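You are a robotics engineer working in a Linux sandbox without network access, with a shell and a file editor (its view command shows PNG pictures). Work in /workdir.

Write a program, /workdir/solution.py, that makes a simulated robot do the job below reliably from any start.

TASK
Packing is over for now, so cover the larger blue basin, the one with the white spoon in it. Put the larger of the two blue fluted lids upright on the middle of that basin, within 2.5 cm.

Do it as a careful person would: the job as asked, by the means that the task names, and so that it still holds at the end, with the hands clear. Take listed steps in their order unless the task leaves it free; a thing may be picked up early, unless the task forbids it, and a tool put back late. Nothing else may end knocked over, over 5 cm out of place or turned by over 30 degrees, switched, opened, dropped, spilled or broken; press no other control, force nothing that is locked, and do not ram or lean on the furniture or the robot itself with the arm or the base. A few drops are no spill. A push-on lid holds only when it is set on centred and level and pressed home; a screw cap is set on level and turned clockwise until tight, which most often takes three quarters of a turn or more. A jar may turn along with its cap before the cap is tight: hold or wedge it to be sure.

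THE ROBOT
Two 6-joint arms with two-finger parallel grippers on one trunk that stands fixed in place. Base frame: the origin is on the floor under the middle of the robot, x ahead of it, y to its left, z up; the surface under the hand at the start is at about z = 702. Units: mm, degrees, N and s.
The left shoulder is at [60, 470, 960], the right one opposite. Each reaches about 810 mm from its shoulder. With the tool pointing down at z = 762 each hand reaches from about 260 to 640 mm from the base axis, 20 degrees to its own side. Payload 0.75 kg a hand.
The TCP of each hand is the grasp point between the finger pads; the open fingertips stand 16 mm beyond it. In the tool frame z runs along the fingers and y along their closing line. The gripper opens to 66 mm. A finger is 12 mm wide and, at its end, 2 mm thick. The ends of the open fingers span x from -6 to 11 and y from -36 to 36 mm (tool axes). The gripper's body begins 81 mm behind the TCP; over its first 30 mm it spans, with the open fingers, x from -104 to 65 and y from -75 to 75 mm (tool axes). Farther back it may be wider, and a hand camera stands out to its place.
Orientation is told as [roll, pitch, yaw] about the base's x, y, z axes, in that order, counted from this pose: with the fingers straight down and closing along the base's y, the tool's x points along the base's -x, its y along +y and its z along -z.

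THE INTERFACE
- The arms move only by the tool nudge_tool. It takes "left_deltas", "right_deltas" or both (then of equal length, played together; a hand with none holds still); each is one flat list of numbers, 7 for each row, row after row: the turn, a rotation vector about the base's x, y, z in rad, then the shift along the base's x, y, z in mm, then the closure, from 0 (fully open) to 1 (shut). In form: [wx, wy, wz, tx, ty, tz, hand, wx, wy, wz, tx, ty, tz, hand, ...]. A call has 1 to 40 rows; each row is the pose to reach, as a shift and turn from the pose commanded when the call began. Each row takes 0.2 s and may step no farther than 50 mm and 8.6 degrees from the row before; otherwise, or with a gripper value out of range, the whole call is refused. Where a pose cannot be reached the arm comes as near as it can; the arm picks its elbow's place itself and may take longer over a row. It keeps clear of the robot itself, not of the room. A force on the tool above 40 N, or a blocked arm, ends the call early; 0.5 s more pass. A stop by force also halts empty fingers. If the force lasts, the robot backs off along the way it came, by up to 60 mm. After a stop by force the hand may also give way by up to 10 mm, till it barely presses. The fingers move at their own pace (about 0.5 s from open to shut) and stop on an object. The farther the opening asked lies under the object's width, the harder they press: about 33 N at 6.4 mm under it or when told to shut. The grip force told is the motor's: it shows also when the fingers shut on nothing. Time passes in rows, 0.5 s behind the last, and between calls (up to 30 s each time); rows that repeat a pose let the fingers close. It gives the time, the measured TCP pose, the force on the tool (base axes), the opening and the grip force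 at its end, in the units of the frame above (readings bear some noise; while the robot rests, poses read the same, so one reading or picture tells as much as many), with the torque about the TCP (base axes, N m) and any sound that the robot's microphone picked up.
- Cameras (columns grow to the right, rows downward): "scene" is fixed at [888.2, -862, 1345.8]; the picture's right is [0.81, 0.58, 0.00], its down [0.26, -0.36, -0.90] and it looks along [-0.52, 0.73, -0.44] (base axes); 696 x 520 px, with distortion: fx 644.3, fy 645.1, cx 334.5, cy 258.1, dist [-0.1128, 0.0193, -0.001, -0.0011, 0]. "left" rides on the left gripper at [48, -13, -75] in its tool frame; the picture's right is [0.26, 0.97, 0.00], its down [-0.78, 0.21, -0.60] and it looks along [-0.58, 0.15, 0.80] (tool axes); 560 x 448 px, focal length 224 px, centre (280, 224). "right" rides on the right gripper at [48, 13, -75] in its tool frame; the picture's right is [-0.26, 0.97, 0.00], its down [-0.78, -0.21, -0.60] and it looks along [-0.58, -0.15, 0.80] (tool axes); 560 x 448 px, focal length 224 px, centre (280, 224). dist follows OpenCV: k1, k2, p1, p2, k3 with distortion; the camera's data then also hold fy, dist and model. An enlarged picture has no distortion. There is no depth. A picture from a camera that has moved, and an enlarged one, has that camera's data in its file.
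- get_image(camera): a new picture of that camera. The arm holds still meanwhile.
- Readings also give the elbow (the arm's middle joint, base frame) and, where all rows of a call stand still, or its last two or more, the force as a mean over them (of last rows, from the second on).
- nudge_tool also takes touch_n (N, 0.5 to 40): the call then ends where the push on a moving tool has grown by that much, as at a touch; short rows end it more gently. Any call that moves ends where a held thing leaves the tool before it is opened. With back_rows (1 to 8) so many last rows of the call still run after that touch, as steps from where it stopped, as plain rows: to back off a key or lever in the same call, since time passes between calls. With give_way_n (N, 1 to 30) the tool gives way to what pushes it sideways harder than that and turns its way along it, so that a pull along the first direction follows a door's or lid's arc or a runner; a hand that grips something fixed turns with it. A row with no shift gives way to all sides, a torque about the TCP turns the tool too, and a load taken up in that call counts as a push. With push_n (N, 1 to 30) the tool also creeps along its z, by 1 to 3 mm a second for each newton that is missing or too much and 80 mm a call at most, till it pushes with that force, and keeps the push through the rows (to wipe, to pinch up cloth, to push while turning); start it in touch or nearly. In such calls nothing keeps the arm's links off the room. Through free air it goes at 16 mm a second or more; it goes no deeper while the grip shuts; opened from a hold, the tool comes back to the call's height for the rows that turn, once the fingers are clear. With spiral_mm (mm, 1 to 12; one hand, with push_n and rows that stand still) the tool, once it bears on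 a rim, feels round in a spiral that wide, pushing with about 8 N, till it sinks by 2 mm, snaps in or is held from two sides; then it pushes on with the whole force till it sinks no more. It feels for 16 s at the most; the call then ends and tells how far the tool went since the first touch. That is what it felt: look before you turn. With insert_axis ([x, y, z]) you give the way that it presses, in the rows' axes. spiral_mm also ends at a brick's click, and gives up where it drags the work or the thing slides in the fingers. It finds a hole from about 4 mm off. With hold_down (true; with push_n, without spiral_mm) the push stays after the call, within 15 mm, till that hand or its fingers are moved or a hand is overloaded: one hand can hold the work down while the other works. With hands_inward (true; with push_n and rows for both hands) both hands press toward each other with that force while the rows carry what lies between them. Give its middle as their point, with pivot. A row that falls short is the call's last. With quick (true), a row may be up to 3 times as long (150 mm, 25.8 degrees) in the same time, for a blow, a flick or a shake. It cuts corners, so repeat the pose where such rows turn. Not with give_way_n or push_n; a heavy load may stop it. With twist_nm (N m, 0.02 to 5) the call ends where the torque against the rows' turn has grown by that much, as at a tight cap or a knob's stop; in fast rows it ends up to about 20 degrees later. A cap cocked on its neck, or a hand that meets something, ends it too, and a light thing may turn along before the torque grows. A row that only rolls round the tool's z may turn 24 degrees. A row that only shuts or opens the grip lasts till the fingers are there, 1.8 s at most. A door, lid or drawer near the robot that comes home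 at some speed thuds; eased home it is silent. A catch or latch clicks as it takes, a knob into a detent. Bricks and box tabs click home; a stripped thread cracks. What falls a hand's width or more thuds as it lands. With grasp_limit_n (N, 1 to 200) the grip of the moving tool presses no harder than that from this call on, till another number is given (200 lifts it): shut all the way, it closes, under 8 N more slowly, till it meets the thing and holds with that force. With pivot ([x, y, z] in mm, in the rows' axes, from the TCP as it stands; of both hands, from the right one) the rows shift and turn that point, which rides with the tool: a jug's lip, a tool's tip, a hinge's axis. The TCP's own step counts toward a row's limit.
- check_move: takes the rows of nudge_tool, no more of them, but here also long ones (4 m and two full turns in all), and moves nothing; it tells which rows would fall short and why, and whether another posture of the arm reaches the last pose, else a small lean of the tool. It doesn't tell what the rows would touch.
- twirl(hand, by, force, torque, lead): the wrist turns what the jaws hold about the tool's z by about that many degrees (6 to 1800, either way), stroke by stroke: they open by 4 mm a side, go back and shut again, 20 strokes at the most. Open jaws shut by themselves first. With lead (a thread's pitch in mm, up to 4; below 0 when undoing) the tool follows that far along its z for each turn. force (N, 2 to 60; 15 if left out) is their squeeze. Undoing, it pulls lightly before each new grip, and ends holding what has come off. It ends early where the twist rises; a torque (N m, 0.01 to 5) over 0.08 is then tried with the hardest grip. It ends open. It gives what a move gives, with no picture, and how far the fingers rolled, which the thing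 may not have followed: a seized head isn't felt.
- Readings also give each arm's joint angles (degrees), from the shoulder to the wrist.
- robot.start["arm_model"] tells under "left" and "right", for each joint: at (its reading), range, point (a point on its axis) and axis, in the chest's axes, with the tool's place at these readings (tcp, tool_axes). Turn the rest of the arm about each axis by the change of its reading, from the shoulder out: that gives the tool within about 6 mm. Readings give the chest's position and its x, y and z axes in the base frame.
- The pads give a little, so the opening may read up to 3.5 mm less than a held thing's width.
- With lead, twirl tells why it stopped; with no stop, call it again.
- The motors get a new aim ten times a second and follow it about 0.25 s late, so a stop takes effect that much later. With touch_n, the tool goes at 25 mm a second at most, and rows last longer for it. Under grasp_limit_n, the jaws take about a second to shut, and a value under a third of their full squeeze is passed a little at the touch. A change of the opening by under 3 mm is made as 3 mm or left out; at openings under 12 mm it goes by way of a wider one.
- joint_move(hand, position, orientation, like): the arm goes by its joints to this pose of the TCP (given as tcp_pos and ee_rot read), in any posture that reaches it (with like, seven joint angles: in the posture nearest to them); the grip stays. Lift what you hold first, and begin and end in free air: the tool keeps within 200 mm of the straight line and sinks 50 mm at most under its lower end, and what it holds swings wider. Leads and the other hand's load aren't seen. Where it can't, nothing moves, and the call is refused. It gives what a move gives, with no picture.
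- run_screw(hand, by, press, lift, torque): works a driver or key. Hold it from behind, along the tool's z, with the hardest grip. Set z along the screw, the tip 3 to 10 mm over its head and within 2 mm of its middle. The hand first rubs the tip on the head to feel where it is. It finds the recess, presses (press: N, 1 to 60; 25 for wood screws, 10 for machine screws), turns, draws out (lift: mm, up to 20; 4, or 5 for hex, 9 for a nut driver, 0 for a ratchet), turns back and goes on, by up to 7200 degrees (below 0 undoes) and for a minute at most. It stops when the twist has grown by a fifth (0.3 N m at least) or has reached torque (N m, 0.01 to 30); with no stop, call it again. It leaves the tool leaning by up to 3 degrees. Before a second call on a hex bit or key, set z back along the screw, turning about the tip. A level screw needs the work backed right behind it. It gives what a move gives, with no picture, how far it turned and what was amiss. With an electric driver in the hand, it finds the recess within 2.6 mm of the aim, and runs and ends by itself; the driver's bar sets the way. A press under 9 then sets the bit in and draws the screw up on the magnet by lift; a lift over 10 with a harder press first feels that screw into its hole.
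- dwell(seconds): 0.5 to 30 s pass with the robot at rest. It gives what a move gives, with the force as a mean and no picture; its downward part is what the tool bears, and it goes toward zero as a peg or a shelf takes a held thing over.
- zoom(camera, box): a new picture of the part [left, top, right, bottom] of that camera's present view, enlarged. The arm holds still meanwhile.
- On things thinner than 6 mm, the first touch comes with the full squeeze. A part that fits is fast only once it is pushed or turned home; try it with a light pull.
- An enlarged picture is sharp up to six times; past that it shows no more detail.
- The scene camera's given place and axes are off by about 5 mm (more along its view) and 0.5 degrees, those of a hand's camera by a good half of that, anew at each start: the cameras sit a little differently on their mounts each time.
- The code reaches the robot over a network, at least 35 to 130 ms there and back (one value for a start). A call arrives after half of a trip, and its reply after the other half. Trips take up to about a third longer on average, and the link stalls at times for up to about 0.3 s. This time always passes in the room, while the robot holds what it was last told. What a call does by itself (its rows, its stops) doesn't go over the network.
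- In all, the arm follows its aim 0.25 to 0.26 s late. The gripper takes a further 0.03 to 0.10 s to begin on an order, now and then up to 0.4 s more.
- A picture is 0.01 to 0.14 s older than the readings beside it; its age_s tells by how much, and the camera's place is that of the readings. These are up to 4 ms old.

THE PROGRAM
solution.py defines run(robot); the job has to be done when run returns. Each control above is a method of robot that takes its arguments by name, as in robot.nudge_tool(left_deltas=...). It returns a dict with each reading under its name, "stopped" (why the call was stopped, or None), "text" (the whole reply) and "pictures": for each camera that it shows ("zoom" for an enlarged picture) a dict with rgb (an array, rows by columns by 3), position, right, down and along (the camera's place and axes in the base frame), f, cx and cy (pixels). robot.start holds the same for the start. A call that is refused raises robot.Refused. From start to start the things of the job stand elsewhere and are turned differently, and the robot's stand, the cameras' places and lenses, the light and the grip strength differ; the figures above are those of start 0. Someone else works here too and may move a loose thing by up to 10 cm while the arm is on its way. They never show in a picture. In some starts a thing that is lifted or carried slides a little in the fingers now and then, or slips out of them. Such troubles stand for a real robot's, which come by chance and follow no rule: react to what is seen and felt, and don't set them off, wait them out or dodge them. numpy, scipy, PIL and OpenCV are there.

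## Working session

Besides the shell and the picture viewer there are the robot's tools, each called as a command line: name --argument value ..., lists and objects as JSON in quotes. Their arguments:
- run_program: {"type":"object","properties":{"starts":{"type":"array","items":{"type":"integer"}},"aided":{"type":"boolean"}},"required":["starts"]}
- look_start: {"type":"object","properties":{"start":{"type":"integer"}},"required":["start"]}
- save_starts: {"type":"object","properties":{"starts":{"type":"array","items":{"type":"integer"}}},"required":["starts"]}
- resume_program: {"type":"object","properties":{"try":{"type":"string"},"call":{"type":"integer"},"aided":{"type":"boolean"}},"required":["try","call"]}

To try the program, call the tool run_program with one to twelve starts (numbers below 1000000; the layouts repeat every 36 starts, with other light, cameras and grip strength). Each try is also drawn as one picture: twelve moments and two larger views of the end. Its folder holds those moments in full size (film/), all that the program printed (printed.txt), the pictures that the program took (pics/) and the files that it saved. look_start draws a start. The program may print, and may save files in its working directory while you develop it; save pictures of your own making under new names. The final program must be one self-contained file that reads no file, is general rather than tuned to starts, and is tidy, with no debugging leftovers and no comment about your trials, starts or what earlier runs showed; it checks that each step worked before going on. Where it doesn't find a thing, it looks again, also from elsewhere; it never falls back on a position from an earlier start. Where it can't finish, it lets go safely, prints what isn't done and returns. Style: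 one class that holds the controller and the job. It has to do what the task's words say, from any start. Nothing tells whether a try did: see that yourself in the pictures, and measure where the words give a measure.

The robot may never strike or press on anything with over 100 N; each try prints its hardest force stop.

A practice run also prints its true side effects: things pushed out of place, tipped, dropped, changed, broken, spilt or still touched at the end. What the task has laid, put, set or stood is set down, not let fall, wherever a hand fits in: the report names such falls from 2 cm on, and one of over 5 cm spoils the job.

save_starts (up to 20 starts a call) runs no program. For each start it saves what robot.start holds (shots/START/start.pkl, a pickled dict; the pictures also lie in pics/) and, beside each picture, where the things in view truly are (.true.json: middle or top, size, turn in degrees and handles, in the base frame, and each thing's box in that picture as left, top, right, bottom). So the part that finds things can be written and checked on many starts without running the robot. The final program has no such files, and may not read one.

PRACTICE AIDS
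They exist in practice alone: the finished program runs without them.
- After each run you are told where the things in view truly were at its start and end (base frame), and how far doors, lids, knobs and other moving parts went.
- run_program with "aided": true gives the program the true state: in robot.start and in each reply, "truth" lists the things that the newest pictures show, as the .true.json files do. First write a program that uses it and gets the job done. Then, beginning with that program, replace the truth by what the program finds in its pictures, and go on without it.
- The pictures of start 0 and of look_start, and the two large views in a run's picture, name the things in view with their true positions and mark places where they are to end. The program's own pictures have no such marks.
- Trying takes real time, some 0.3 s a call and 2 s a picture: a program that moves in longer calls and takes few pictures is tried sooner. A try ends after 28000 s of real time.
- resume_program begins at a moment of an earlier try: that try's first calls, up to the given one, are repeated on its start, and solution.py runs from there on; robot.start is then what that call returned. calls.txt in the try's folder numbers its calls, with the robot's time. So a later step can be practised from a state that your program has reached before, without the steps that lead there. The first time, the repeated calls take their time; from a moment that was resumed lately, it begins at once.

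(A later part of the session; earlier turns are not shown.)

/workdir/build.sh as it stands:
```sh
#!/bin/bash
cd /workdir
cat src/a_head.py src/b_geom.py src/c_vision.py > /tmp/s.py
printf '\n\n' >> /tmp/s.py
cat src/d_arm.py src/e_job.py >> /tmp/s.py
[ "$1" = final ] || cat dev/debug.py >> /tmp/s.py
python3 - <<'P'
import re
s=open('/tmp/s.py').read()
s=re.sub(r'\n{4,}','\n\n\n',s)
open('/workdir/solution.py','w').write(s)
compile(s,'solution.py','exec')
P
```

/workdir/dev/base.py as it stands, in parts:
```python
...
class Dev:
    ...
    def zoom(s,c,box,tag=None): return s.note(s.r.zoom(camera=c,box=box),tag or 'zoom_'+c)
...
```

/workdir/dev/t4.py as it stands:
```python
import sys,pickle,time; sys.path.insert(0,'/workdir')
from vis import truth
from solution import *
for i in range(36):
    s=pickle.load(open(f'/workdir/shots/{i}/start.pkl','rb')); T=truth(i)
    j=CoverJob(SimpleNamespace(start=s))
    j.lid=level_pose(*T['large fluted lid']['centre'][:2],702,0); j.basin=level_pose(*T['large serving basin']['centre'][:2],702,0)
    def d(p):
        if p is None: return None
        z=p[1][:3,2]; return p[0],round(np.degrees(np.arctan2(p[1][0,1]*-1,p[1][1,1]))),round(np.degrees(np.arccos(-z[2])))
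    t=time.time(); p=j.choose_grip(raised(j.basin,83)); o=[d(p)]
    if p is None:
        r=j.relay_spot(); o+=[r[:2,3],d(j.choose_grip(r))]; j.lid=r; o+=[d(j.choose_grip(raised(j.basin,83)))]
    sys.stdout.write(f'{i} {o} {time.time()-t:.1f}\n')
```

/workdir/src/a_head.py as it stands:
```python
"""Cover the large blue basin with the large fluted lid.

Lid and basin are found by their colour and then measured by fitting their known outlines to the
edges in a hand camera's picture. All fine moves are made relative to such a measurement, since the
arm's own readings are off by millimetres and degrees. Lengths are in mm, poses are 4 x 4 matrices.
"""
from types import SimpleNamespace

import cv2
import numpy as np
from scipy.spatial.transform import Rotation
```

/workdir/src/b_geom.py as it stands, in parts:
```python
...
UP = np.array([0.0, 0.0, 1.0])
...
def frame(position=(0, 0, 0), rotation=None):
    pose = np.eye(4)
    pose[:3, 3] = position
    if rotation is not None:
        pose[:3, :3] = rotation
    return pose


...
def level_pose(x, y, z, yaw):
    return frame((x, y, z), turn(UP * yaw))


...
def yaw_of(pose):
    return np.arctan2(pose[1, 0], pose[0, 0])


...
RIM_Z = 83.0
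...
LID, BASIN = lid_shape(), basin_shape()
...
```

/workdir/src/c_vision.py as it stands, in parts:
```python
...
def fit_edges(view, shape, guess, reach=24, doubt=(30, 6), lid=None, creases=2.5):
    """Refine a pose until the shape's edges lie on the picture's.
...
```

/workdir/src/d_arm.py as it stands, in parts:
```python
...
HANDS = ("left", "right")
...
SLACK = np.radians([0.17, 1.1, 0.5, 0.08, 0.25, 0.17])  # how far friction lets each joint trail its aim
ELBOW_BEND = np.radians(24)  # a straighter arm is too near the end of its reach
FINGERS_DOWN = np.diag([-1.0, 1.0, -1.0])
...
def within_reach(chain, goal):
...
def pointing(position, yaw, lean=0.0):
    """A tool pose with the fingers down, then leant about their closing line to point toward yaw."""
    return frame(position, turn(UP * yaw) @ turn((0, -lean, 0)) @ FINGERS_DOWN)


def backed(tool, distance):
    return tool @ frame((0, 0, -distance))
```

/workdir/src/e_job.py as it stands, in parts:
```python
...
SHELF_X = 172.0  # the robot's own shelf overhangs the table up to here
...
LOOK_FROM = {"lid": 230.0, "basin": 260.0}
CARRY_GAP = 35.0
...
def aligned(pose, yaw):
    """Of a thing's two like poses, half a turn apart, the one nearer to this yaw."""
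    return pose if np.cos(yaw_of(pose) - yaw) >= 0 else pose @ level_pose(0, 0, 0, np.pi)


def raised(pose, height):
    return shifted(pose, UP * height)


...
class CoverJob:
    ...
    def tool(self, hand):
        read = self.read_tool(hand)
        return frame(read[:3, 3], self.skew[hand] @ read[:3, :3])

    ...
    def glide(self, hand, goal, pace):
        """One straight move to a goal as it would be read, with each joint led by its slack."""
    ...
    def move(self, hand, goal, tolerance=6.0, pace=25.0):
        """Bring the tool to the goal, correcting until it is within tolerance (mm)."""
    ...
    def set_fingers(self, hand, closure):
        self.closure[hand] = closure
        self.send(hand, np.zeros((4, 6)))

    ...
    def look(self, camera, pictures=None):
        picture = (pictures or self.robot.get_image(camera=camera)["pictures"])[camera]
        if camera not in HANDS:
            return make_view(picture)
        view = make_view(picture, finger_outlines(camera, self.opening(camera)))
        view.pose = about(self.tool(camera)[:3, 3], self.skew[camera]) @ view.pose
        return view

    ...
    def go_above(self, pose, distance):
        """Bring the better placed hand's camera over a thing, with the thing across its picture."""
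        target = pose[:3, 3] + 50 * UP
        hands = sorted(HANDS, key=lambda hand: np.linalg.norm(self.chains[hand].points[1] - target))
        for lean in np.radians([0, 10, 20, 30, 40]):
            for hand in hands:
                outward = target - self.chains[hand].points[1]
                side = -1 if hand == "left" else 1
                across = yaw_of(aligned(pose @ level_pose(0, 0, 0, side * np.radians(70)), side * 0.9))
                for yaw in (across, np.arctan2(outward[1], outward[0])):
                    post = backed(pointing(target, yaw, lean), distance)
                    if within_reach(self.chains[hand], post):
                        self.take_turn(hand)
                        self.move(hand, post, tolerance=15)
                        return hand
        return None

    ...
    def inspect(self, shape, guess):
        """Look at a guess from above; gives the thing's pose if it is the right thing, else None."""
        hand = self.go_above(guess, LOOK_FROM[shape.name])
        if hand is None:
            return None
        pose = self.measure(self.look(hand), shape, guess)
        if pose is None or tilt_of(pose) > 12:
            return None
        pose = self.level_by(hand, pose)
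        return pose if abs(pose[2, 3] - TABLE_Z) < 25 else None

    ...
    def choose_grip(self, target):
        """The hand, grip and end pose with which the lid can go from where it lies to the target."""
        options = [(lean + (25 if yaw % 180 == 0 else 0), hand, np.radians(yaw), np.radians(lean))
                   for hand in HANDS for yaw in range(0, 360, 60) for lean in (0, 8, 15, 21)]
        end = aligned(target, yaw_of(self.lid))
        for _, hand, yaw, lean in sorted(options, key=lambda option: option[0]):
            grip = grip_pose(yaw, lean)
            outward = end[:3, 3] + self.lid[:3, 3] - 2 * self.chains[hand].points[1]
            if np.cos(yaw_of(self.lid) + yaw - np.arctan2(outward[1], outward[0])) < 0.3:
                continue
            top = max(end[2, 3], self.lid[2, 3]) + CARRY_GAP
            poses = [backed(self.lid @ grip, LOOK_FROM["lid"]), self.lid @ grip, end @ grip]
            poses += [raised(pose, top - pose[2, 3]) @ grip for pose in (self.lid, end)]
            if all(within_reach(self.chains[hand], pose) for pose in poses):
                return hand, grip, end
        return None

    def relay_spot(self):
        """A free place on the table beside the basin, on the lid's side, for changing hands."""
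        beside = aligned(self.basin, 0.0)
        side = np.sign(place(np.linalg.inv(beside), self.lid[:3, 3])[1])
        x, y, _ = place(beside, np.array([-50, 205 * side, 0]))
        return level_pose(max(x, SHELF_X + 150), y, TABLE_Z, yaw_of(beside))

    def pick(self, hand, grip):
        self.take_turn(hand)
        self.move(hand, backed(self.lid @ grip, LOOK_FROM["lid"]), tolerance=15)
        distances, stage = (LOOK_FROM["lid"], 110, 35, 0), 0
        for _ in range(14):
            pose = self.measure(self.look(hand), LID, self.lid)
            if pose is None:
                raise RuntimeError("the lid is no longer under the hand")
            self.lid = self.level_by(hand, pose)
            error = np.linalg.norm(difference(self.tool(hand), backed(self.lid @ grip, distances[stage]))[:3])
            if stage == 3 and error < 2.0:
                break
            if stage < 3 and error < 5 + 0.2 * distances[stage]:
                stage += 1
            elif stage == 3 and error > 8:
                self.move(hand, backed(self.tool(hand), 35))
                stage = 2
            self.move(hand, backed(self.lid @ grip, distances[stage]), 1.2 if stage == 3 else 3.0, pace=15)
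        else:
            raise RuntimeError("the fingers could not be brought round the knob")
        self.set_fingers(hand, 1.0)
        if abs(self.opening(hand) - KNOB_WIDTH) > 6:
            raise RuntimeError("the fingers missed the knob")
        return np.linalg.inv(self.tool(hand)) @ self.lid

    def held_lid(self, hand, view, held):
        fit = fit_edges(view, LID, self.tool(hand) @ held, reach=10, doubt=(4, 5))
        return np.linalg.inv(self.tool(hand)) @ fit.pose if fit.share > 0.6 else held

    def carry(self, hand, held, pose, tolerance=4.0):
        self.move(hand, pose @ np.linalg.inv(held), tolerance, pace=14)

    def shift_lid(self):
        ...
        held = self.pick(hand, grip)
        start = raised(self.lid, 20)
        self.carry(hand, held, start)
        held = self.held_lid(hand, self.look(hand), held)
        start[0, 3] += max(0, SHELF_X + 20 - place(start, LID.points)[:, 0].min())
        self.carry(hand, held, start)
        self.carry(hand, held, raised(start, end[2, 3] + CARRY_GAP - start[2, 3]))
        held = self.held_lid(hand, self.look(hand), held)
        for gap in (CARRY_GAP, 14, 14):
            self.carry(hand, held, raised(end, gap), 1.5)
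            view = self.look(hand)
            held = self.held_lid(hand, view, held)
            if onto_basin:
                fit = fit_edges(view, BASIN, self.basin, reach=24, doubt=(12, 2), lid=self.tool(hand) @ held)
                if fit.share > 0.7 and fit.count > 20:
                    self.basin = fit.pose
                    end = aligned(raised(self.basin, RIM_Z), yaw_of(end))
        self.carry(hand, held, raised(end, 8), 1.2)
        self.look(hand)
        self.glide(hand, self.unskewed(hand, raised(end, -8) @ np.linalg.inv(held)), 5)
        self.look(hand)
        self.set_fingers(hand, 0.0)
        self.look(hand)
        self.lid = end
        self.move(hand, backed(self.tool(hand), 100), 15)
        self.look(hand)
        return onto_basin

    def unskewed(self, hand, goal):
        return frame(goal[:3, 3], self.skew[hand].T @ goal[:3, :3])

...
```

View /workdir/dev/m0.png

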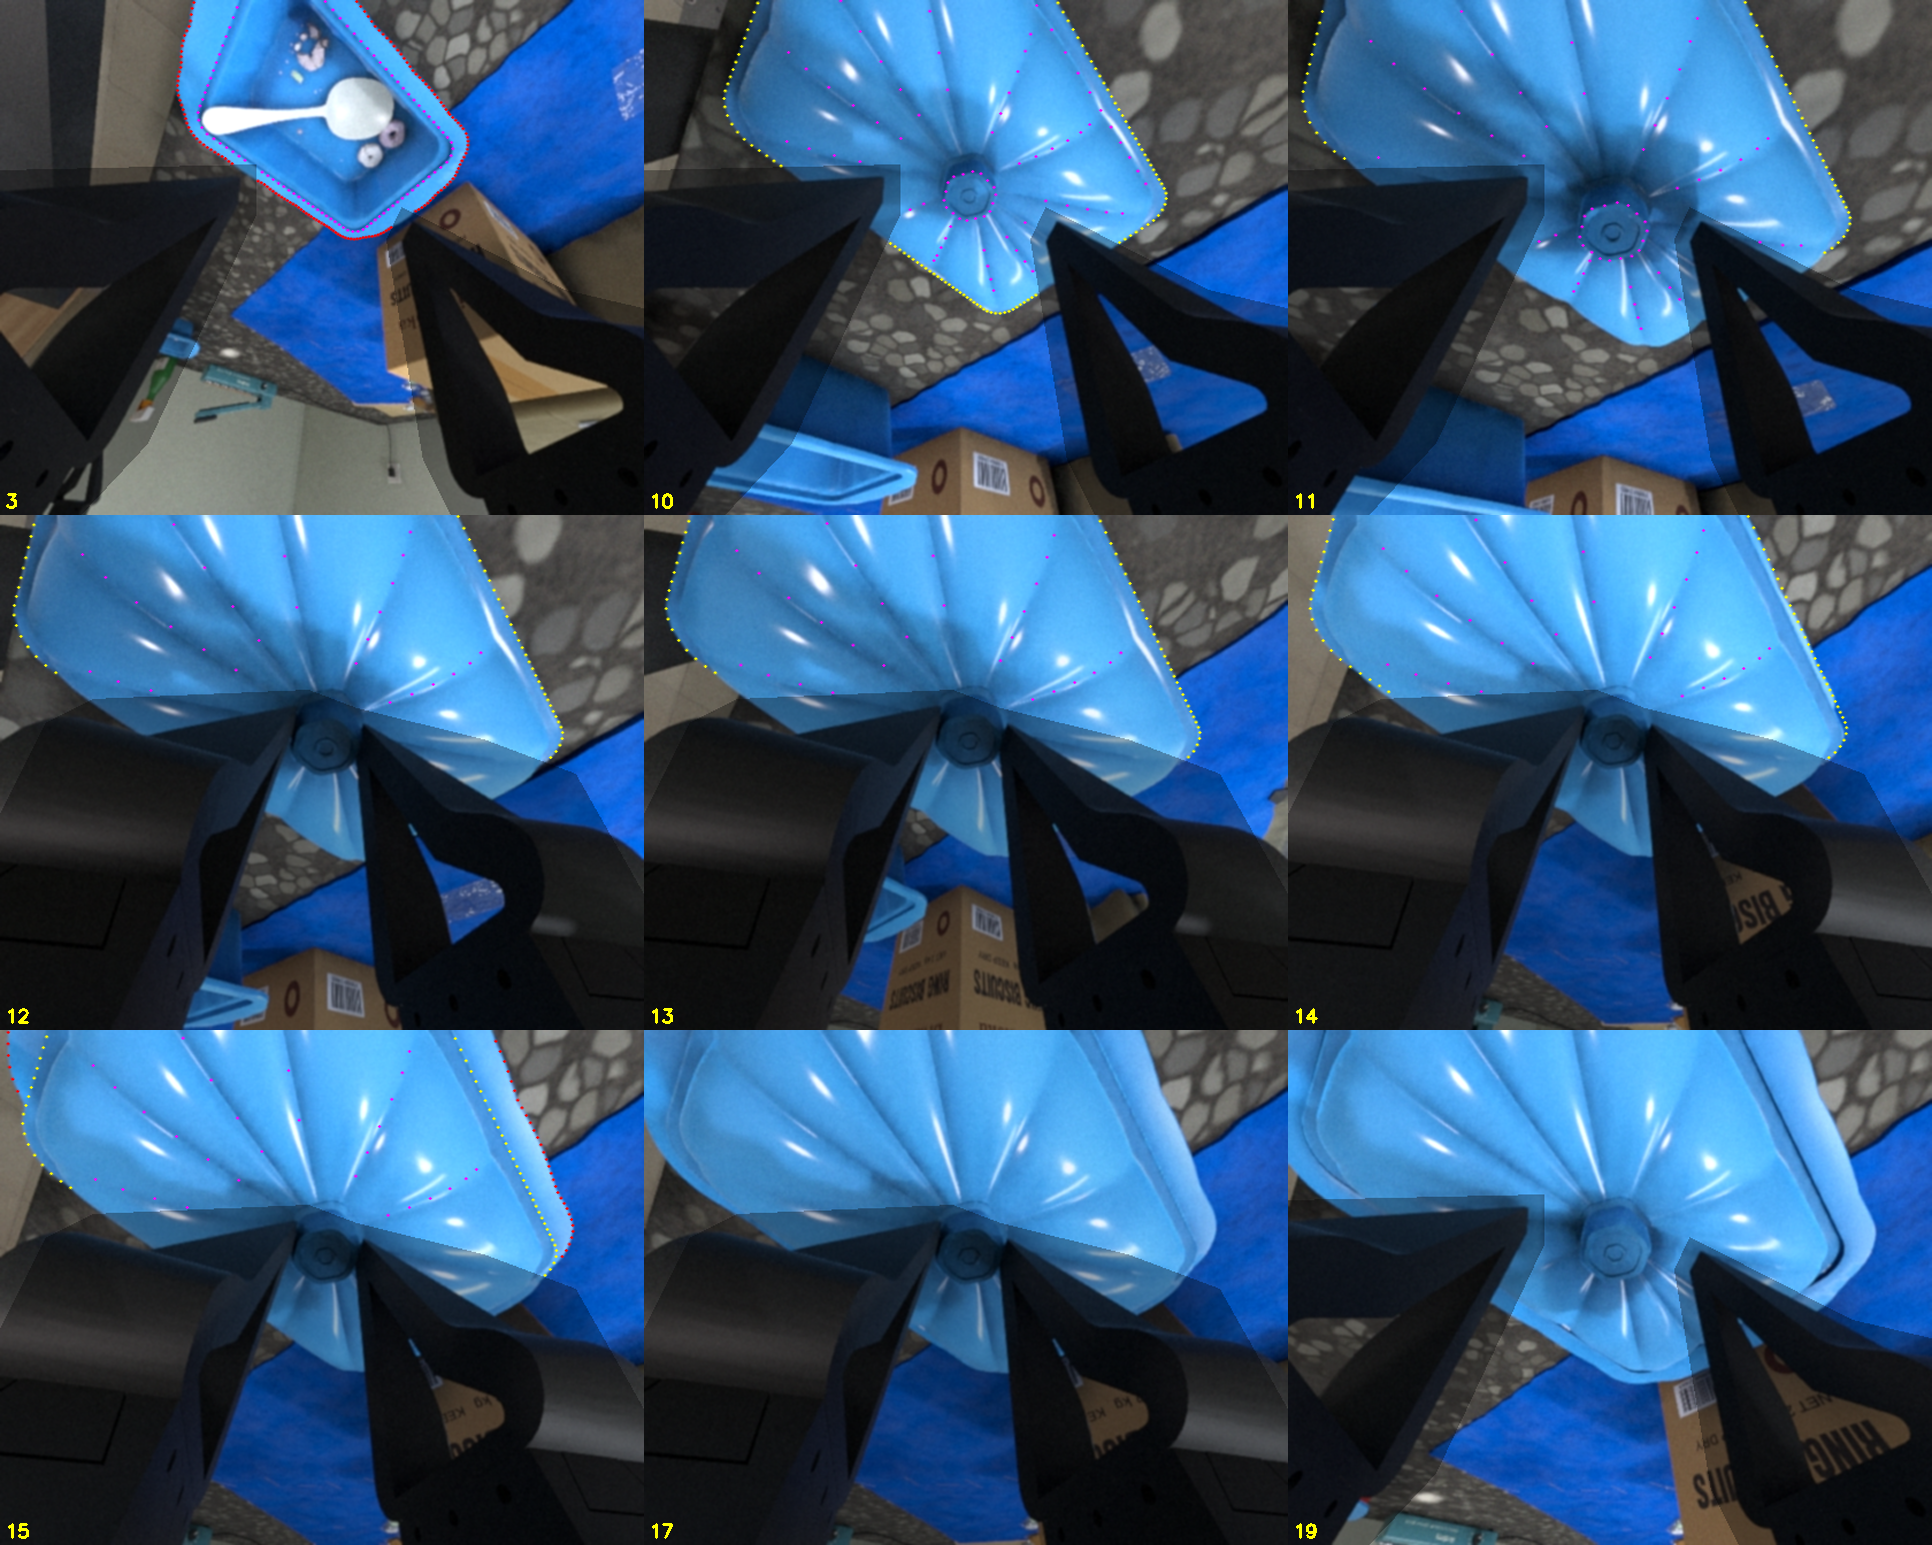

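```bash
cd /workdir && python3 - <<'E'
p='src/d_arm.py'; s=open(p).read()
s=s.replace("np.radians(24)","np.radians(40)")
open(p,'w').write(s)
p='src/e_job.py'; s=open(p).read()
s=s.replace("for lean in (0, 8, 15, 21)]","for lean in (0, 7, 14, 21, 28)]")
s=s.replace("if all(within_reach(self.chains[hand], pose) for pose in poses):","if all(self.reaches(hand, pose) for pose in poses):")
s=s.replace("if within_reach(self.chains[hand], post):","if self.reaches(hand, post):")
s=s.replace('''    def unskewed(self, hand, goal):
''','''    def reaches(self, hand, goal):
        return within_reach(self.chains[hand], self.unskewed(hand, goal))

    def watch_post(self, hand):
        side = 1 if hand == "left" else -1
        for distance, lean in ((400, 45), (450, 50), (520, 55), (600, 60)):
            post = backed(pointing(self.basin[:3, 3] + RIM_Z * UP, yaw_of(aligned(self.basin, 0)) - side * np.pi / 2,
                                   np.radians(lean)), distance)
            if self.reaches(hand, post):
                return post

    def unskewed(self, hand, goal):
''')
s=s.replace("level_pose(max(x, SHELF_X + 150), y,","level_pose(SHELF_X + 145, y,")
s=s.replace('''        self.set_fingers(hand, 1.0)
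''','''        self.glide(hand, self.unskewed(hand, self.lid @ frame((0, 0, -5)) @ grip), 5)
        self.set_fingers(hand, 1.0)
''')
a=s.index("        for gap in (CARRY_GAP, 14, 14):"); b=s.index("        self.carry(hand, held, raised(end, 8), 1.2)")
s=s[:a]+'''        other = HANDS[1 - HANDS.index(hand)]
        for gap in (CARRY_GAP, 14):
            self.carry(hand, held, raised(end, gap), 2.0)
            held = self.held_lid(hand, self.look(hand), held)
            if onto_basin:
                self.move(other, self.watch_post(other), 25)
                view = self.look(other)
                self.robot.zoom(camera=other, box=[175, 20, 385, 188])
                fit = fit_edges(view, BASIN, self.basin, reach=16, lid=self.tool(hand) @ held)
                fit_edges(view, LID, fit.pose @ np.linalg.inv(self.basin) @ self.tool(hand) @ held, reach=6, doubt=(10, 3))
'''+s[b:]
s=s.replace("        self.carry(hand, held, raised(end, 8), 1.2)\n        self.look(hand)\n","")
s=s.replace('''        self.look(hand)
        self.set_fingers(hand, 0.0)
        self.look(hand)
''','''        self.set_fingers(hand, 0.0)
''')
s=s.replace('''        self.move(hand, backed(self.tool(hand), 100), 15)
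        self.look(hand)
''','''        self.move(hand, backed(self.tool(hand), 100), 15)
''')
s=s.replace('''        self.look(hand)
        self.robot.zoom(camera=hand, box=[140, 0, 420, 224])''','''        view = self.look(hand)
        fit = fit_edges(view, BASIN, self.basin)
        fit_edges(view, LID, raised(fit.pose, RIM_Z - 3), reach=4, creases=4)
        self.robot.zoom(camera=hand, box=[140, 0, 420, 224])''')
s=s.replace('''top = max(end[2, 3], self.lid[2, 3]) + CARRY_GAP
            poses = [backed(self.lid @ grip, LOOK_FROM["lid"]), self.lid @ grip, end @ grip]''','''top = max(end[2, 3], self.lid[2, 3]) + CARRY_GAP
            poses = [backed(self.lid @ grip, LOOK_FROM["lid"]), self.lid @ grip, backed(end @ grip, 100)]''')
open(p,'w').write(s)
E
./build.sh && cd dev && python3 t4.py
```

```text
0 [('right', 60, 28)] 0.1
1 [('right', 60, 14)] 0.0
2 [('left', -60, 21)] 0.1
3 [None, array([317.,  48.]), ('left', -120, 0), ('right', 60, 7)] 0.2
4 [None, array([317.,  52.]), ('left', -120, 0), ('right', 60, 7)] 0.2
5 [None, array([317.,  42.]), ('left', -120, 0), ('right', 60, 7)] 0.2
6 [('right', 60, 7)] 0.0
7 [('left', -60, 14)] 0.0
8 [('left', -60, 0)] 0.0
9 [('left', -60, 7)] 0.0
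10 [('right', 60, 28)] 0.1
11 [('right', 60, 0)] 0.0
12 [('left', -60, 14)] 0.1
13 [None, array([317.,  85.]), ('left', -120, 0), ('right', 60, 14)] 0.2
14 [('left', -60, 0)] 0.0
15 [('right', 60, 0)] 0.0
16 [('left', -60, 14)] 0.0
17 [('left', -60, 7)] 0.0
18 [('left', -60, 0)] 0.0
19 [None, array([317.,  68.]), ('left', -120, 0), ('right', 60, 14)] 0.2
20 [('right', 60, 0)] 0.0
21 [('right', 60, 21)] 0.1
22 [('right', 60, 7)] 0.0
23 [('right', 60, 21)] 0.1
24 [('left', -60, 14)] 0.1
25 [('left', -120, 0)] 0.0
26 [('left', -60, 28)] 0.1
27 [('left', -120, 0)] 0.0
28 [None, array([317.,  85.]), ('left', -60, 0), ('right', 60, 14)] 0.1
29 [('left', -60, 14)] 0.0
30 [('right', 60, 0)] 0.0
31 [('right', 60, 0)] 0.0
32 [('right', 60, 0)] 0.0
33 [('left', -60, 0)] 0.0
34 [('right', 60, 14)] 0.0
35 [None, array([317.,  28.]), ('left', -120, 0), ('right', 60, 7)] 0.1
```

run_program --starts '[0,7,11,14,21,26,3,33]' --aided true

```text
start 0: the program ran to its end; ended at 47 s after 23 calls; force stops 0; side effects: none; picture: runs/007_start0/film.png
truly, at the start (base frame, mm): large fluted lid middle [329.0, 133.0, 726.0], turned -90.0 degrees; large serving basin middle [390.0, -127.0, 743.0], turned -90.0 degrees; serving spoon middle [363.0, -136.0, 747.0], turned 39.0 degrees; icing crumb middle [335.0, -122.0, 707.0], turned -92.0 degrees; broken biscuit middle [338.0, -95.0, 709.0], turned -92.0 degrees; ring biscuit middle [466.0, -133.0, 711.0], turned -92.0 degrees; icing crumb middle [320.0, -98.0, 707.0], turned -92.0 degrees; icing crumb middle [321.0, -88.0, 707.0], turned -92.0 degrees; icing crumb middle [342.0, -77.0, 708.0], turned -93.0 degrees; icing crumb middle [326.0, -77.0, 708.0], turned -92.0 degrees; ring biscuit middle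 [467.0, -94.0, 712.0], turned -92.0 degrees; crumpled film bag middle [633.0, 317.0, 710.0], its own corners [[592.0, 263.0, 710.0], [661.0, 256.0, 711.0], [673.0, 366.0, 709.0], [603.0, 373.0, 709.0]], 100% lying open; taped biscuit carton middle [706.0, 11.0, 822.0], turned -88.0 degrees
truly, at the end (base frame, mm): large fluted lid middle [344.0, 41.0, 726.0], turned -90.0 degrees; large serving basin middle [390.0, -127.0, 743.0], turned -90.0 degrees; icing crumb middle [326.0, -77.0, 708.0], turned -92.0 degrees; broken biscuit middle [338.0, -95.0, 709.0], turned -92.0 degrees; serving spoon middle [363.0, -136.0, 747.0], turned 39.0 degrees; ring biscuit middle [467.0, -94.0, 712.0], turned -92.0 degrees; ring biscuit middle [466.0, -133.0, 711.0], turned -92.0 degrees; crumpled film bag middle [633.0, 317.0, 710.0], its own corners [[592.0, 263.0, 710.0], [661.0, 256.0, 711.0], [673.0, 366.0, 709.0], [603.0, 373.0, 709.0]], 100% lying open; taped biscuit carton middle [706.0, 11.0, 822.0], turned -88.0 degrees
Traceback (most recent call last):
  File "solution.py", line 784, in run
    _run0(robot)
    ~~~~~^^^^^^^
  File "solution.py", line 726, in run
    CoverJob(robot).run()
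    ~~~~~~~~~~~~~~~~~~~^^
  File "solution.py", line 716, in run
    if self.shift_lid():
       ~~~~~~~~~~~~~~^^
  File "solution.py", line 771, in f
    r = f0(self, *a, **k)
  File "solution.py", line 674, in shift_lid
    held = self.pick(hand, grip)
  File "solution.py", line 771, in f
    r = f0(self, *a, **k)
  File "solution.py", line 640, in pick
    raise RuntimeError("the lid is no longer under the hand")
RuntimeError: the lid is no longer under the hand

start 7: the program ran to its end; ended at 28 s after 19 calls; force stops 0; side effects: none; picture: runs/007_start7/film.png
truly, at the start (base frame, mm): large fluted lid middle [424.0, 198.0, 726.0], turned -90.0 degrees; large serving basin middle [440.0, -18.0, 743.0], turned -90.0 degrees; serving spoon middle [413.0, -27.0, 747.0], turned 39.0 degrees; icing crumb middle [385.0, -13.0, 707.0], turned -92.0 degrees; icing crumb middle [423.0, -62.0, 706.0], turned -92.0 degrees; icing crumb middle [370.0, 11.0, 707.0], turned -92.0 degrees; broken biscuit middle [388.0, 14.0, 709.0], turned -92.0 degrees; icing crumb middle [371.0, 21.0, 707.0], turned -92.0 degrees; icing crumb middle [376.0, 32.0, 708.0], turned -92.0 degrees; icing crumb middle [392.0, 32.0, 708.0], turned -93.0 degrees; ring biscuit middle [516.0, -24.0, 711.0], turned -92.0 degrees; ring biscuit middle [517.0, 15.0, 712.0], turned -92.0 degrees; crumpled film bag middle [683.0, 267.0, 710.0], its own corners [[642.0, 213.0, 710.0], [711.0, 206.0, 711.0], [723.0, 316.0, 709.0], [653.0, 323.0, 709.0]], 100% lying open; taped biscuit carton middle [756.0, -39.0, 822.0], turned -88.0 degrees
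truly, at the end (base frame, mm): large fluted lid middle [403.0, 249.0, 726.0], turned -91.0 degrees; large serving basin middle [440.0, -18.0, 743.0], turned -90.0 degrees; icing crumb middle [392.0, 32.0, 708.0], turned -93.0 degrees; icing crumb middle [376.0, 32.0, 708.0], turned -92.0 degrees; icing crumb middle [371.0, 21.0, 707.0], turned -92.0 degrees; broken biscuit middle [388.0, 14.0, 709.0], turned -92.0 degrees; ring biscuit middle [517.0, 15.0, 712.0], turned -92.0 degrees; serving spoon middle [413.0, -27.0, 747.0], turned 39.0 degrees; icing crumb middle [385.0, -13.0, 707.0], turned -92.0 degrees; ring biscuit middle [516.0, -24.0, 711.0], turned -92.0 degrees; crumpled film bag middle [683.0, 267.0, 710.0], its own corners [[642.0, 213.0, 710.0], [711.0, 206.0, 711.0], [723.0, 316.0, 709.0], [653.0, 323.0, 709.0]], 100% lying open; taped biscuit carton middle [756.0, -39.0, 822.0], turned -88.0 degrees
Traceback (most recent call last):
  File "solution.py", line 784, in run
    _run0(robot)
    ~~~~~^^^^^^^
  File "solution.py", line 726, in run
    CoverJob(robot).run()
    ~~~~~~~~~~~~~~~~~~~^^
  File "solution.py", line 716, in run
    if self.shift_lid():
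       ~~~~~~~~~~~~~~^^
  File "solution.py", line 771, in f
    r = f0(self, *a, **k)
  File "solution.py", line 674, in shift_lid
    held = self.pick(hand, grip)
  File "solution.py", line 771, in f
    r = f0(self, *a, **k)
  File "solution.py", line 640, in pick
    raise RuntimeError("the lid is no longer under the hand")
RuntimeError: the lid is no longer under the hand

start 11: the program ran to its end; ended at 33 s after 21 calls; force stops 0; side effects: none; picture: runs/007_start11/film.png
truly, at the start (base frame, mm): large fluted lid middle [305.0, -81.0, 726.0], turned -90.0 degrees; large serving basin middle [390.0, -321.0, 743.0], turned -90.0 degrees; serving spoon middle [363.0, -330.0, 747.0], turned 39.0 degrees; icing crumb middle [373.0, -365.0, 706.0], turned -92.0 degrees; icing crumb middle [335.0, -316.0, 707.0], turned -92.0 degrees; broken biscuit middle [338.0, -289.0, 709.0], turned -92.0 degrees; icing crumb middle [320.0, -292.0, 707.0], turned -92.0 degrees; ring biscuit middle [466.0, -327.0, 711.0], turned -92.0 degrees; icing crumb middle [321.0, -282.0, 707.0], turned -92.0 degrees; icing crumb middle [342.0, -271.0, 708.0], turned -93.0 degrees; icing crumb middle [326.0, -271.0, 708.0], turned -92.0 degrees; ring biscuit middle [467.0, -288.0, 712.0], turned -92.0 degrees; taped biscuit carton middle [706.0, -89.0, 822.0], turned -88.0 degrees
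truly, at the end (base frame, mm): large fluted lid middle [326.0, -167.0, 726.0], turned -91.0 degrees; large serving basin middle [390.0, -321.0, 743.0], turned -90.0 degrees; serving spoon middle [363.0, -330.0, 747.0], turned 39.0 degrees; taped biscuit carton middle [706.0, -89.0, 822.0], turned -88.0 degrees; four-ring packet middle [553.0, 577.0, 714.0], turned -97.0 degrees; full carrier bag middle [497.0, 675.0, 731.0], turned -102.0 degrees
Traceback (most recent call last):
  File "solution.py", line 784, in run
    _run0(robot)
    ~~~~~^^^^^^^
  File "solution.py", line 726, in run
    CoverJob(robot).run()
    ~~~~~~~~~~~~~~~~~~~^^
  File "solution.py", line 716, in run
    if self.shift_lid():
       ~~~~~~~~~~~~~~^^
  File "solution.py", line 771, in f
    r = f0(self, *a, **k)
  File "solution.py", line 674, in shift_lid
    held = self.pick(hand, grip)
  File "solution.py", line 771, in f
    r = f0(self, *a, **k)
  File "solution.py", line 640, in pick
    raise RuntimeError("the lid is no longer under the hand")
RuntimeError: the lid is no longer under the hand

start 14: the program ran to its end; ended at 86 s after 58 calls; force stops 0; side effects: none; picture: runs/007_start14/film.png
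truly, at the start (base frame, mm): large fluted lid middle [363.0, 284.0, 726.0], turned -90.0 degrees; large serving basin middle [390.0, 79.0, 743.0], turned -90.0 degrees; serving spoon middle [363.0, 70.0, 747.0], turned 39.0 degrees; icing crumb middle [335.0, 84.0, 707.0], turned -92.0 degrees; icing crumb middle [320.0, 108.0, 707.0], turned -92.0 degrees; broken biscuit middle [338.0, 111.0, 709.0], turned -92.0 degrees; icing crumb middle [321.0, 118.0, 707.0], turned -92.0 degrees; icing crumb middle [326.0, 129.0, 708.0], turned -92.0 degrees; icing crumb middle [342.0, 129.0, 708.0], turned -93.0 degrees; ring biscuit middle [466.0, 73.0, 711.0], turned -92.0 degrees; four-ring packet middle [553.0, 627.0, 714.0], turned -97.0 degrees; full carrier bag middle [497.0, 725.0, 731.0], turned -102.0 degrees; crumpled film bag middle [633.0, 267.0, 710.0], its own corners [[592.0, 213.0, 710.0], [661.0, 206.0, 711.0], [673.0, 316.0, 709.0], [603.0, 323.0, 709.0]], 100% lying open; taped biscuit carton middle [706.0, -39.0, 822.0], turned -88.0 degrees; small fluted lid middle [680.0, 653.0, 730.0], turned -93.0 degrees; rubber scrap middle [735.0, 467.0, 709.0], turned -90.0 degrees
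truly, at the end (base frame, mm): large fluted lid middle [384.0, 79.0, 806.0], turned -91.0 degrees; large serving basin middle [386.0, 78.0, 743.0], turned -90.0 degrees; serving spoon middle [363.0, 71.0, 747.0], turned 40.0 degrees; taped biscuit carton middle [706.0, -39.0, 822.0], turned -88.0 degrees; crumpled film bag middle [633.0, 267.0, 710.0], its own corners [[592.0, 213.0, 710.0], [661.0, 206.0, 711.0], [673.0, 316.0, 709.0], [603.0, 323.0, 709.0]], 100% lying open

start 21: the program ran to its end; ended at 47 s after 22 calls; force stops 0; side effects: none; picture: runs/007_start21/film.png
truly, at the start (base frame, mm): large fluted lid middle [381.0, 81.0, 726.0], turned -90.0 degrees; large serving basin middle [390.0, -194.0, 743.0], turned -90.0 degrees; serving spoon middle [363.0, -203.0, 747.0], turned 39.0 degrees; ring biscuit middle [466.0, -200.0, 711.0], turned -92.0 degrees; icing crumb middle [373.0, -238.0, 706.0], turned -92.0 degrees; ring biscuit middle [467.0, -161.0, 712.0], turned -92.0 degrees; broken biscuit middle [338.0, -162.0, 709.0], turned -92.0 degrees; icing crumb middle [326.0, -144.0, 708.0], turned -92.0 degrees; taped biscuit carton middle [706.0, 11.0, 822.0], turned -88.0 degrees; crumpled film bag middle [633.0, 317.0, 710.0], its own corners [[592.0, 263.0, 710.0], [661.0, 256.0, 711.0], [673.0, 366.0, 709.0], [603.0, 373.0, 709.0]], 100% lying open
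truly, at the end (base frame, mm): large fluted lid middle [340.0, -1.0, 726.0], turned -90.0 degrees; large serving basin middle [390.0, -194.0, 743.0], turned -90.0 degrees; icing crumb middle [326.0, -144.0, 708.0], turned -92.0 degrees; broken biscuit middle [338.0, -162.0, 709.0], turned -92.0 degrees; ring biscuit middle [467.0, -161.0, 712.0], turned -92.0 degrees; serving spoon middle [363.0, -203.0, 747.0], turned 39.0 degrees; ring biscuit middle [466.0, -200.0, 711.0], turned -92.0 degrees; taped biscuit carton middle [706.0, 11.0, 822.0], turned -88.0 degrees; crumpled film bag middle [633.0, 317.0, 710.0], its own corners [[592.0, 263.0, 710.0], [661.0, 256.0, 711.0], [673.0, 366.0, 709.0], [603.0, 373.0, 709.0]], 100% lying open
Traceback (most recent call last):
  File "solution.py", line 784, in run
    _run0(robot)
    ~~~~~^^^^^^^
  File "solution.py", line 726, in run
    CoverJob(robot).run()
    ~~~~~~~~~~~~~~~~~~~^^
  File "solution.py", line 716, in run
    if self.shift_lid():
       ~~~~~~~~~~~~~~^^
  File "solution.py", line 771, in f
    r = f0(self, *a, **k)
  File "solution.py", line 674, in shift_lid
    held = self.pick(hand, grip)
  File "solution.py", line 771, in f
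    r = f0(self, *a, **k)
  File "solution.py", line 640, in pick
    raise RuntimeError("the lid is no longer under the hand")
RuntimeError: the lid is no longer under the hand

start 26: the program ran to its end; ended at 118 s after 68 calls; force stops 0; side effects: basin lid is still touched; picture: runs/007_start26/film.png
truly, at the start (base frame, mm): large fluted lid middle [370.0, 234.0, 726.0], turned -90.0 degrees; large serving basin middle [440.0, -89.0, 743.0], turned -90.0 degrees; serving spoon middle [413.0, -98.0, 747.0], turned 39.0 degrees; icing crumb middle [385.0, -84.0, 707.0], turned -92.0 degrees; broken biscuit middle [388.0, -57.0, 709.0], turned -92.0 degrees; icing crumb middle [376.0, -39.0, 708.0], turned -92.0 degrees; ring biscuit middle [516.0, -95.0, 711.0], turned -92.0 degrees; ring biscuit middle [517.0, -56.0, 712.0], turned -92.0 degrees; crumpled film bag middle [683.0, 267.0, 710.0], its own corners [[642.0, 213.0, 710.0], [711.0, 206.0, 711.0], [723.0, 316.0, 709.0], [653.0, 323.0, 709.0]], 100% lying open
truly, at the end (base frame, mm): large fluted lid middle [321.0, 117.0, 726.0], turned -89.0 degrees; large serving basin middle [440.0, -89.0, 743.0], turned -90.0 degrees; broken biscuit middle [388.0, -57.0, 709.0], turned -92.0 degrees; serving spoon middle [413.0, -98.0, 747.0], turned 39.0 degrees; ring biscuit middle [517.0, -56.0, 712.0], turned -92.0 degrees; ring biscuit middle [516.0, -95.0, 711.0], turned -92.0 degrees; crumpled film bag middle [683.0, 267.0, 710.0], its own corners [[642.0, 213.0, 710.0], [711.0, 206.0, 711.0], [723.0, 316.0, 709.0], [653.0, 323.0, 709.0]], 100% lying open
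Traceback (most recent call last):
  File "solution.py", line 784, in run
    _run0(robot)
    ~~~~~^^^^^^^
  File "solution.py", line 726, in run
    CoverJob(robot).run()
    ~~~~~~~~~~~~~~~~~~~^^
  File "solution.py", line 716, in run
    if self.shift_lid():
       ~~~~~~~~~~~~~~^^
  File "solution.py", line 771, in f
    r = f0(self, *a, **k)
  File "solution.py", line 674, in shift_lid
    held = self.pick(hand, grip)
  File "solution.py", line 771, in f
    r = f0(self, *a, **k)
  File "solution.py", line 640, in pick
    raise RuntimeError("the lid is no longer under the hand")
RuntimeError: the lid is no longer under the hand

start 3: the program ran to its end; ended at 31 s after 18 calls; force stops 0; side effects: none; picture: runs/007_start3/film.png
truly, at the start (base frame, mm): large fluted lid middle [336.0, 272.0, 726.0], turned -90.0 degrees; large serving basin middle [340.0, -157.0, 743.0], turned -90.0 degrees; serving spoon middle [313.0, -166.0, 747.0], turned 39.0 degrees; icing crumb middle [276.0, -107.0, 708.0], turned -92.0 degrees; broken biscuit middle [288.0, -125.0, 709.0], turned -92.0 degrees; icing crumb middle [285.0, -152.0, 707.0], turned -92.0 degrees; crumpled film bag middle [583.0, 318.0, 710.0], its own corners [[542.0, 263.0, 710.0], [611.0, 256.0, 711.0], [623.0, 366.0, 709.0], [553.0, 373.0, 709.0]], 100% lying open; ring biscuit middle [417.0, -124.0, 712.0], turned -92.0 degrees; ring biscuit middle [416.0, -163.0, 711.0], turned -92.0 degrees; taped biscuit carton middle [656.0, 11.0, 822.0], turned -88.0 degrees
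truly, at the end (base frame, mm): large fluted lid middle [336.0, 272.0, 726.0], turned -90.0 degrees; large serving basin middle [340.0, -157.0, 743.0], turned -90.0 degrees; crumpled film bag middle [583.0, 318.0, 710.0], its own corners [[542.0, 263.0, 710.0], [611.0, 256.0, 711.0], [623.0, 366.0, 709.0], [553.0, 373.0, 709.0]], 100% lying open; icing crumb middle [276.0, -107.0, 708.0], turned -92.0 degrees; serving spoon middle [313.0, -166.0, 747.0], turned 39.0 degrees; ring biscuit middle [337.0, -734.0, 732.0], turned -72.0 degrees; ring biscuit middle [287.0, -726.0, 727.0], turned -140.0 degrees; broken biscuit middle [288.0, -125.0, 709.0], turned -92.0 degrees; small serving basin middle [320.0, -750.0, 736.0], turned -86.0 degrees; ring biscuit middle [314.0, -733.0, 719.0], turned 21.0 degrees; ring biscuit middle [363.0, -727.0, 712.0], turned 111.0 degrees; taped biscuit carton middle [656.0, 11.0, 822.0], turned -88.0 degrees; ring biscuit middle [377.0, -745.0, 722.0], turned 45.0 degrees; ring biscuit middle [295.0, -760.0, 730.0], turned -101.0 degrees; ring biscuit middle [341.0, -771.0, 727.0], turned -6.0 degrees
Traceback (most recent call last):
  File "solution.py", line 784, in run
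    _run0(robot)
    ~~~~~^^^^^^^
  File "solution.py", line 726, in run
    CoverJob(robot).run()
    ~~~~~~~~~~~~~~~~~~~^^
  File "solution.py", line 716, in run
    if self.shift_lid():
       ~~~~~~~~~~~~~~^^
  File "solution.py", line 771, in f
    r = f0(self, *a, **k)
  File "solution.py", line 674, in shift_lid
    held = self.pick(hand, grip)
  File "solution.py", line 771, in f
    r = f0(self, *a, **k)
  File "solution.py", line 640, in pick
    raise RuntimeError("the lid is no longer under the hand")
RuntimeError: the lid is no longer under the hand

start 33: the program ran to its end; ended at 87 s after 51 calls; force stops 0; side effects: none; picture: runs/007_start33/film.png
truly, at the start (base frame, mm): large fluted lid middle [272.0, 405.0, 726.0], turned -90.0 degrees; large serving basin middle [340.0, 64.0, 743.0], turned -90.0 degrees; serving spoon middle [313.0, 55.0, 747.0], turned 39.0 degrees; icing crumb middle [285.0, 69.0, 707.0], turned -92.0 degrees; broken biscuit middle [288.0, 96.0, 709.0], turned -92.0 degrees; icing crumb middle [270.0, 93.0, 707.0], turned -92.0 degrees; icing crumb middle [271.0, 103.0, 707.0], turned -92.0 degrees; icing crumb middle [276.0, 114.0, 708.0], turned -92.0 degrees; icing crumb middle [292.0, 114.0, 708.0], turned -93.0 degrees; ring biscuit middle [416.0, 58.0, 711.0], turned -92.0 degrees; ring biscuit middle [417.0, 97.0, 712.0], turned -92.0 degrees; four-ring packet middle [503.0, 627.0, 714.0], turned -97.0 degrees; full carrier bag middle [447.0, 725.0, 731.0], turned -102.0 degrees; taped biscuit carton middle [656.0, -39.0, 822.0], turned -88.0 degrees; small fluted lid middle [630.0, 653.0, 730.0], turned -93.0 degrees; rubber scrap middle [685.0, 467.0, 709.0], turned -90.0 degrees
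truly, at the end (base frame, mm): large fluted lid middle [329.0, 60.0, 802.0], turned -91.0 degrees; large serving basin middle [332.0, 61.0, 743.0], turned -90.0 degrees; taped biscuit carton middle [656.0, -39.0, 822.0], turned -88.0 degrees; crumpled film bag middle [583.0, 268.0, 710.0], its own corners [[542.0, 213.0, 710.0], [611.0, 206.0, 711.0], [623.0, 316.0, 709.0], [553.0, 323.0, 709.0]], 100% lying open
```

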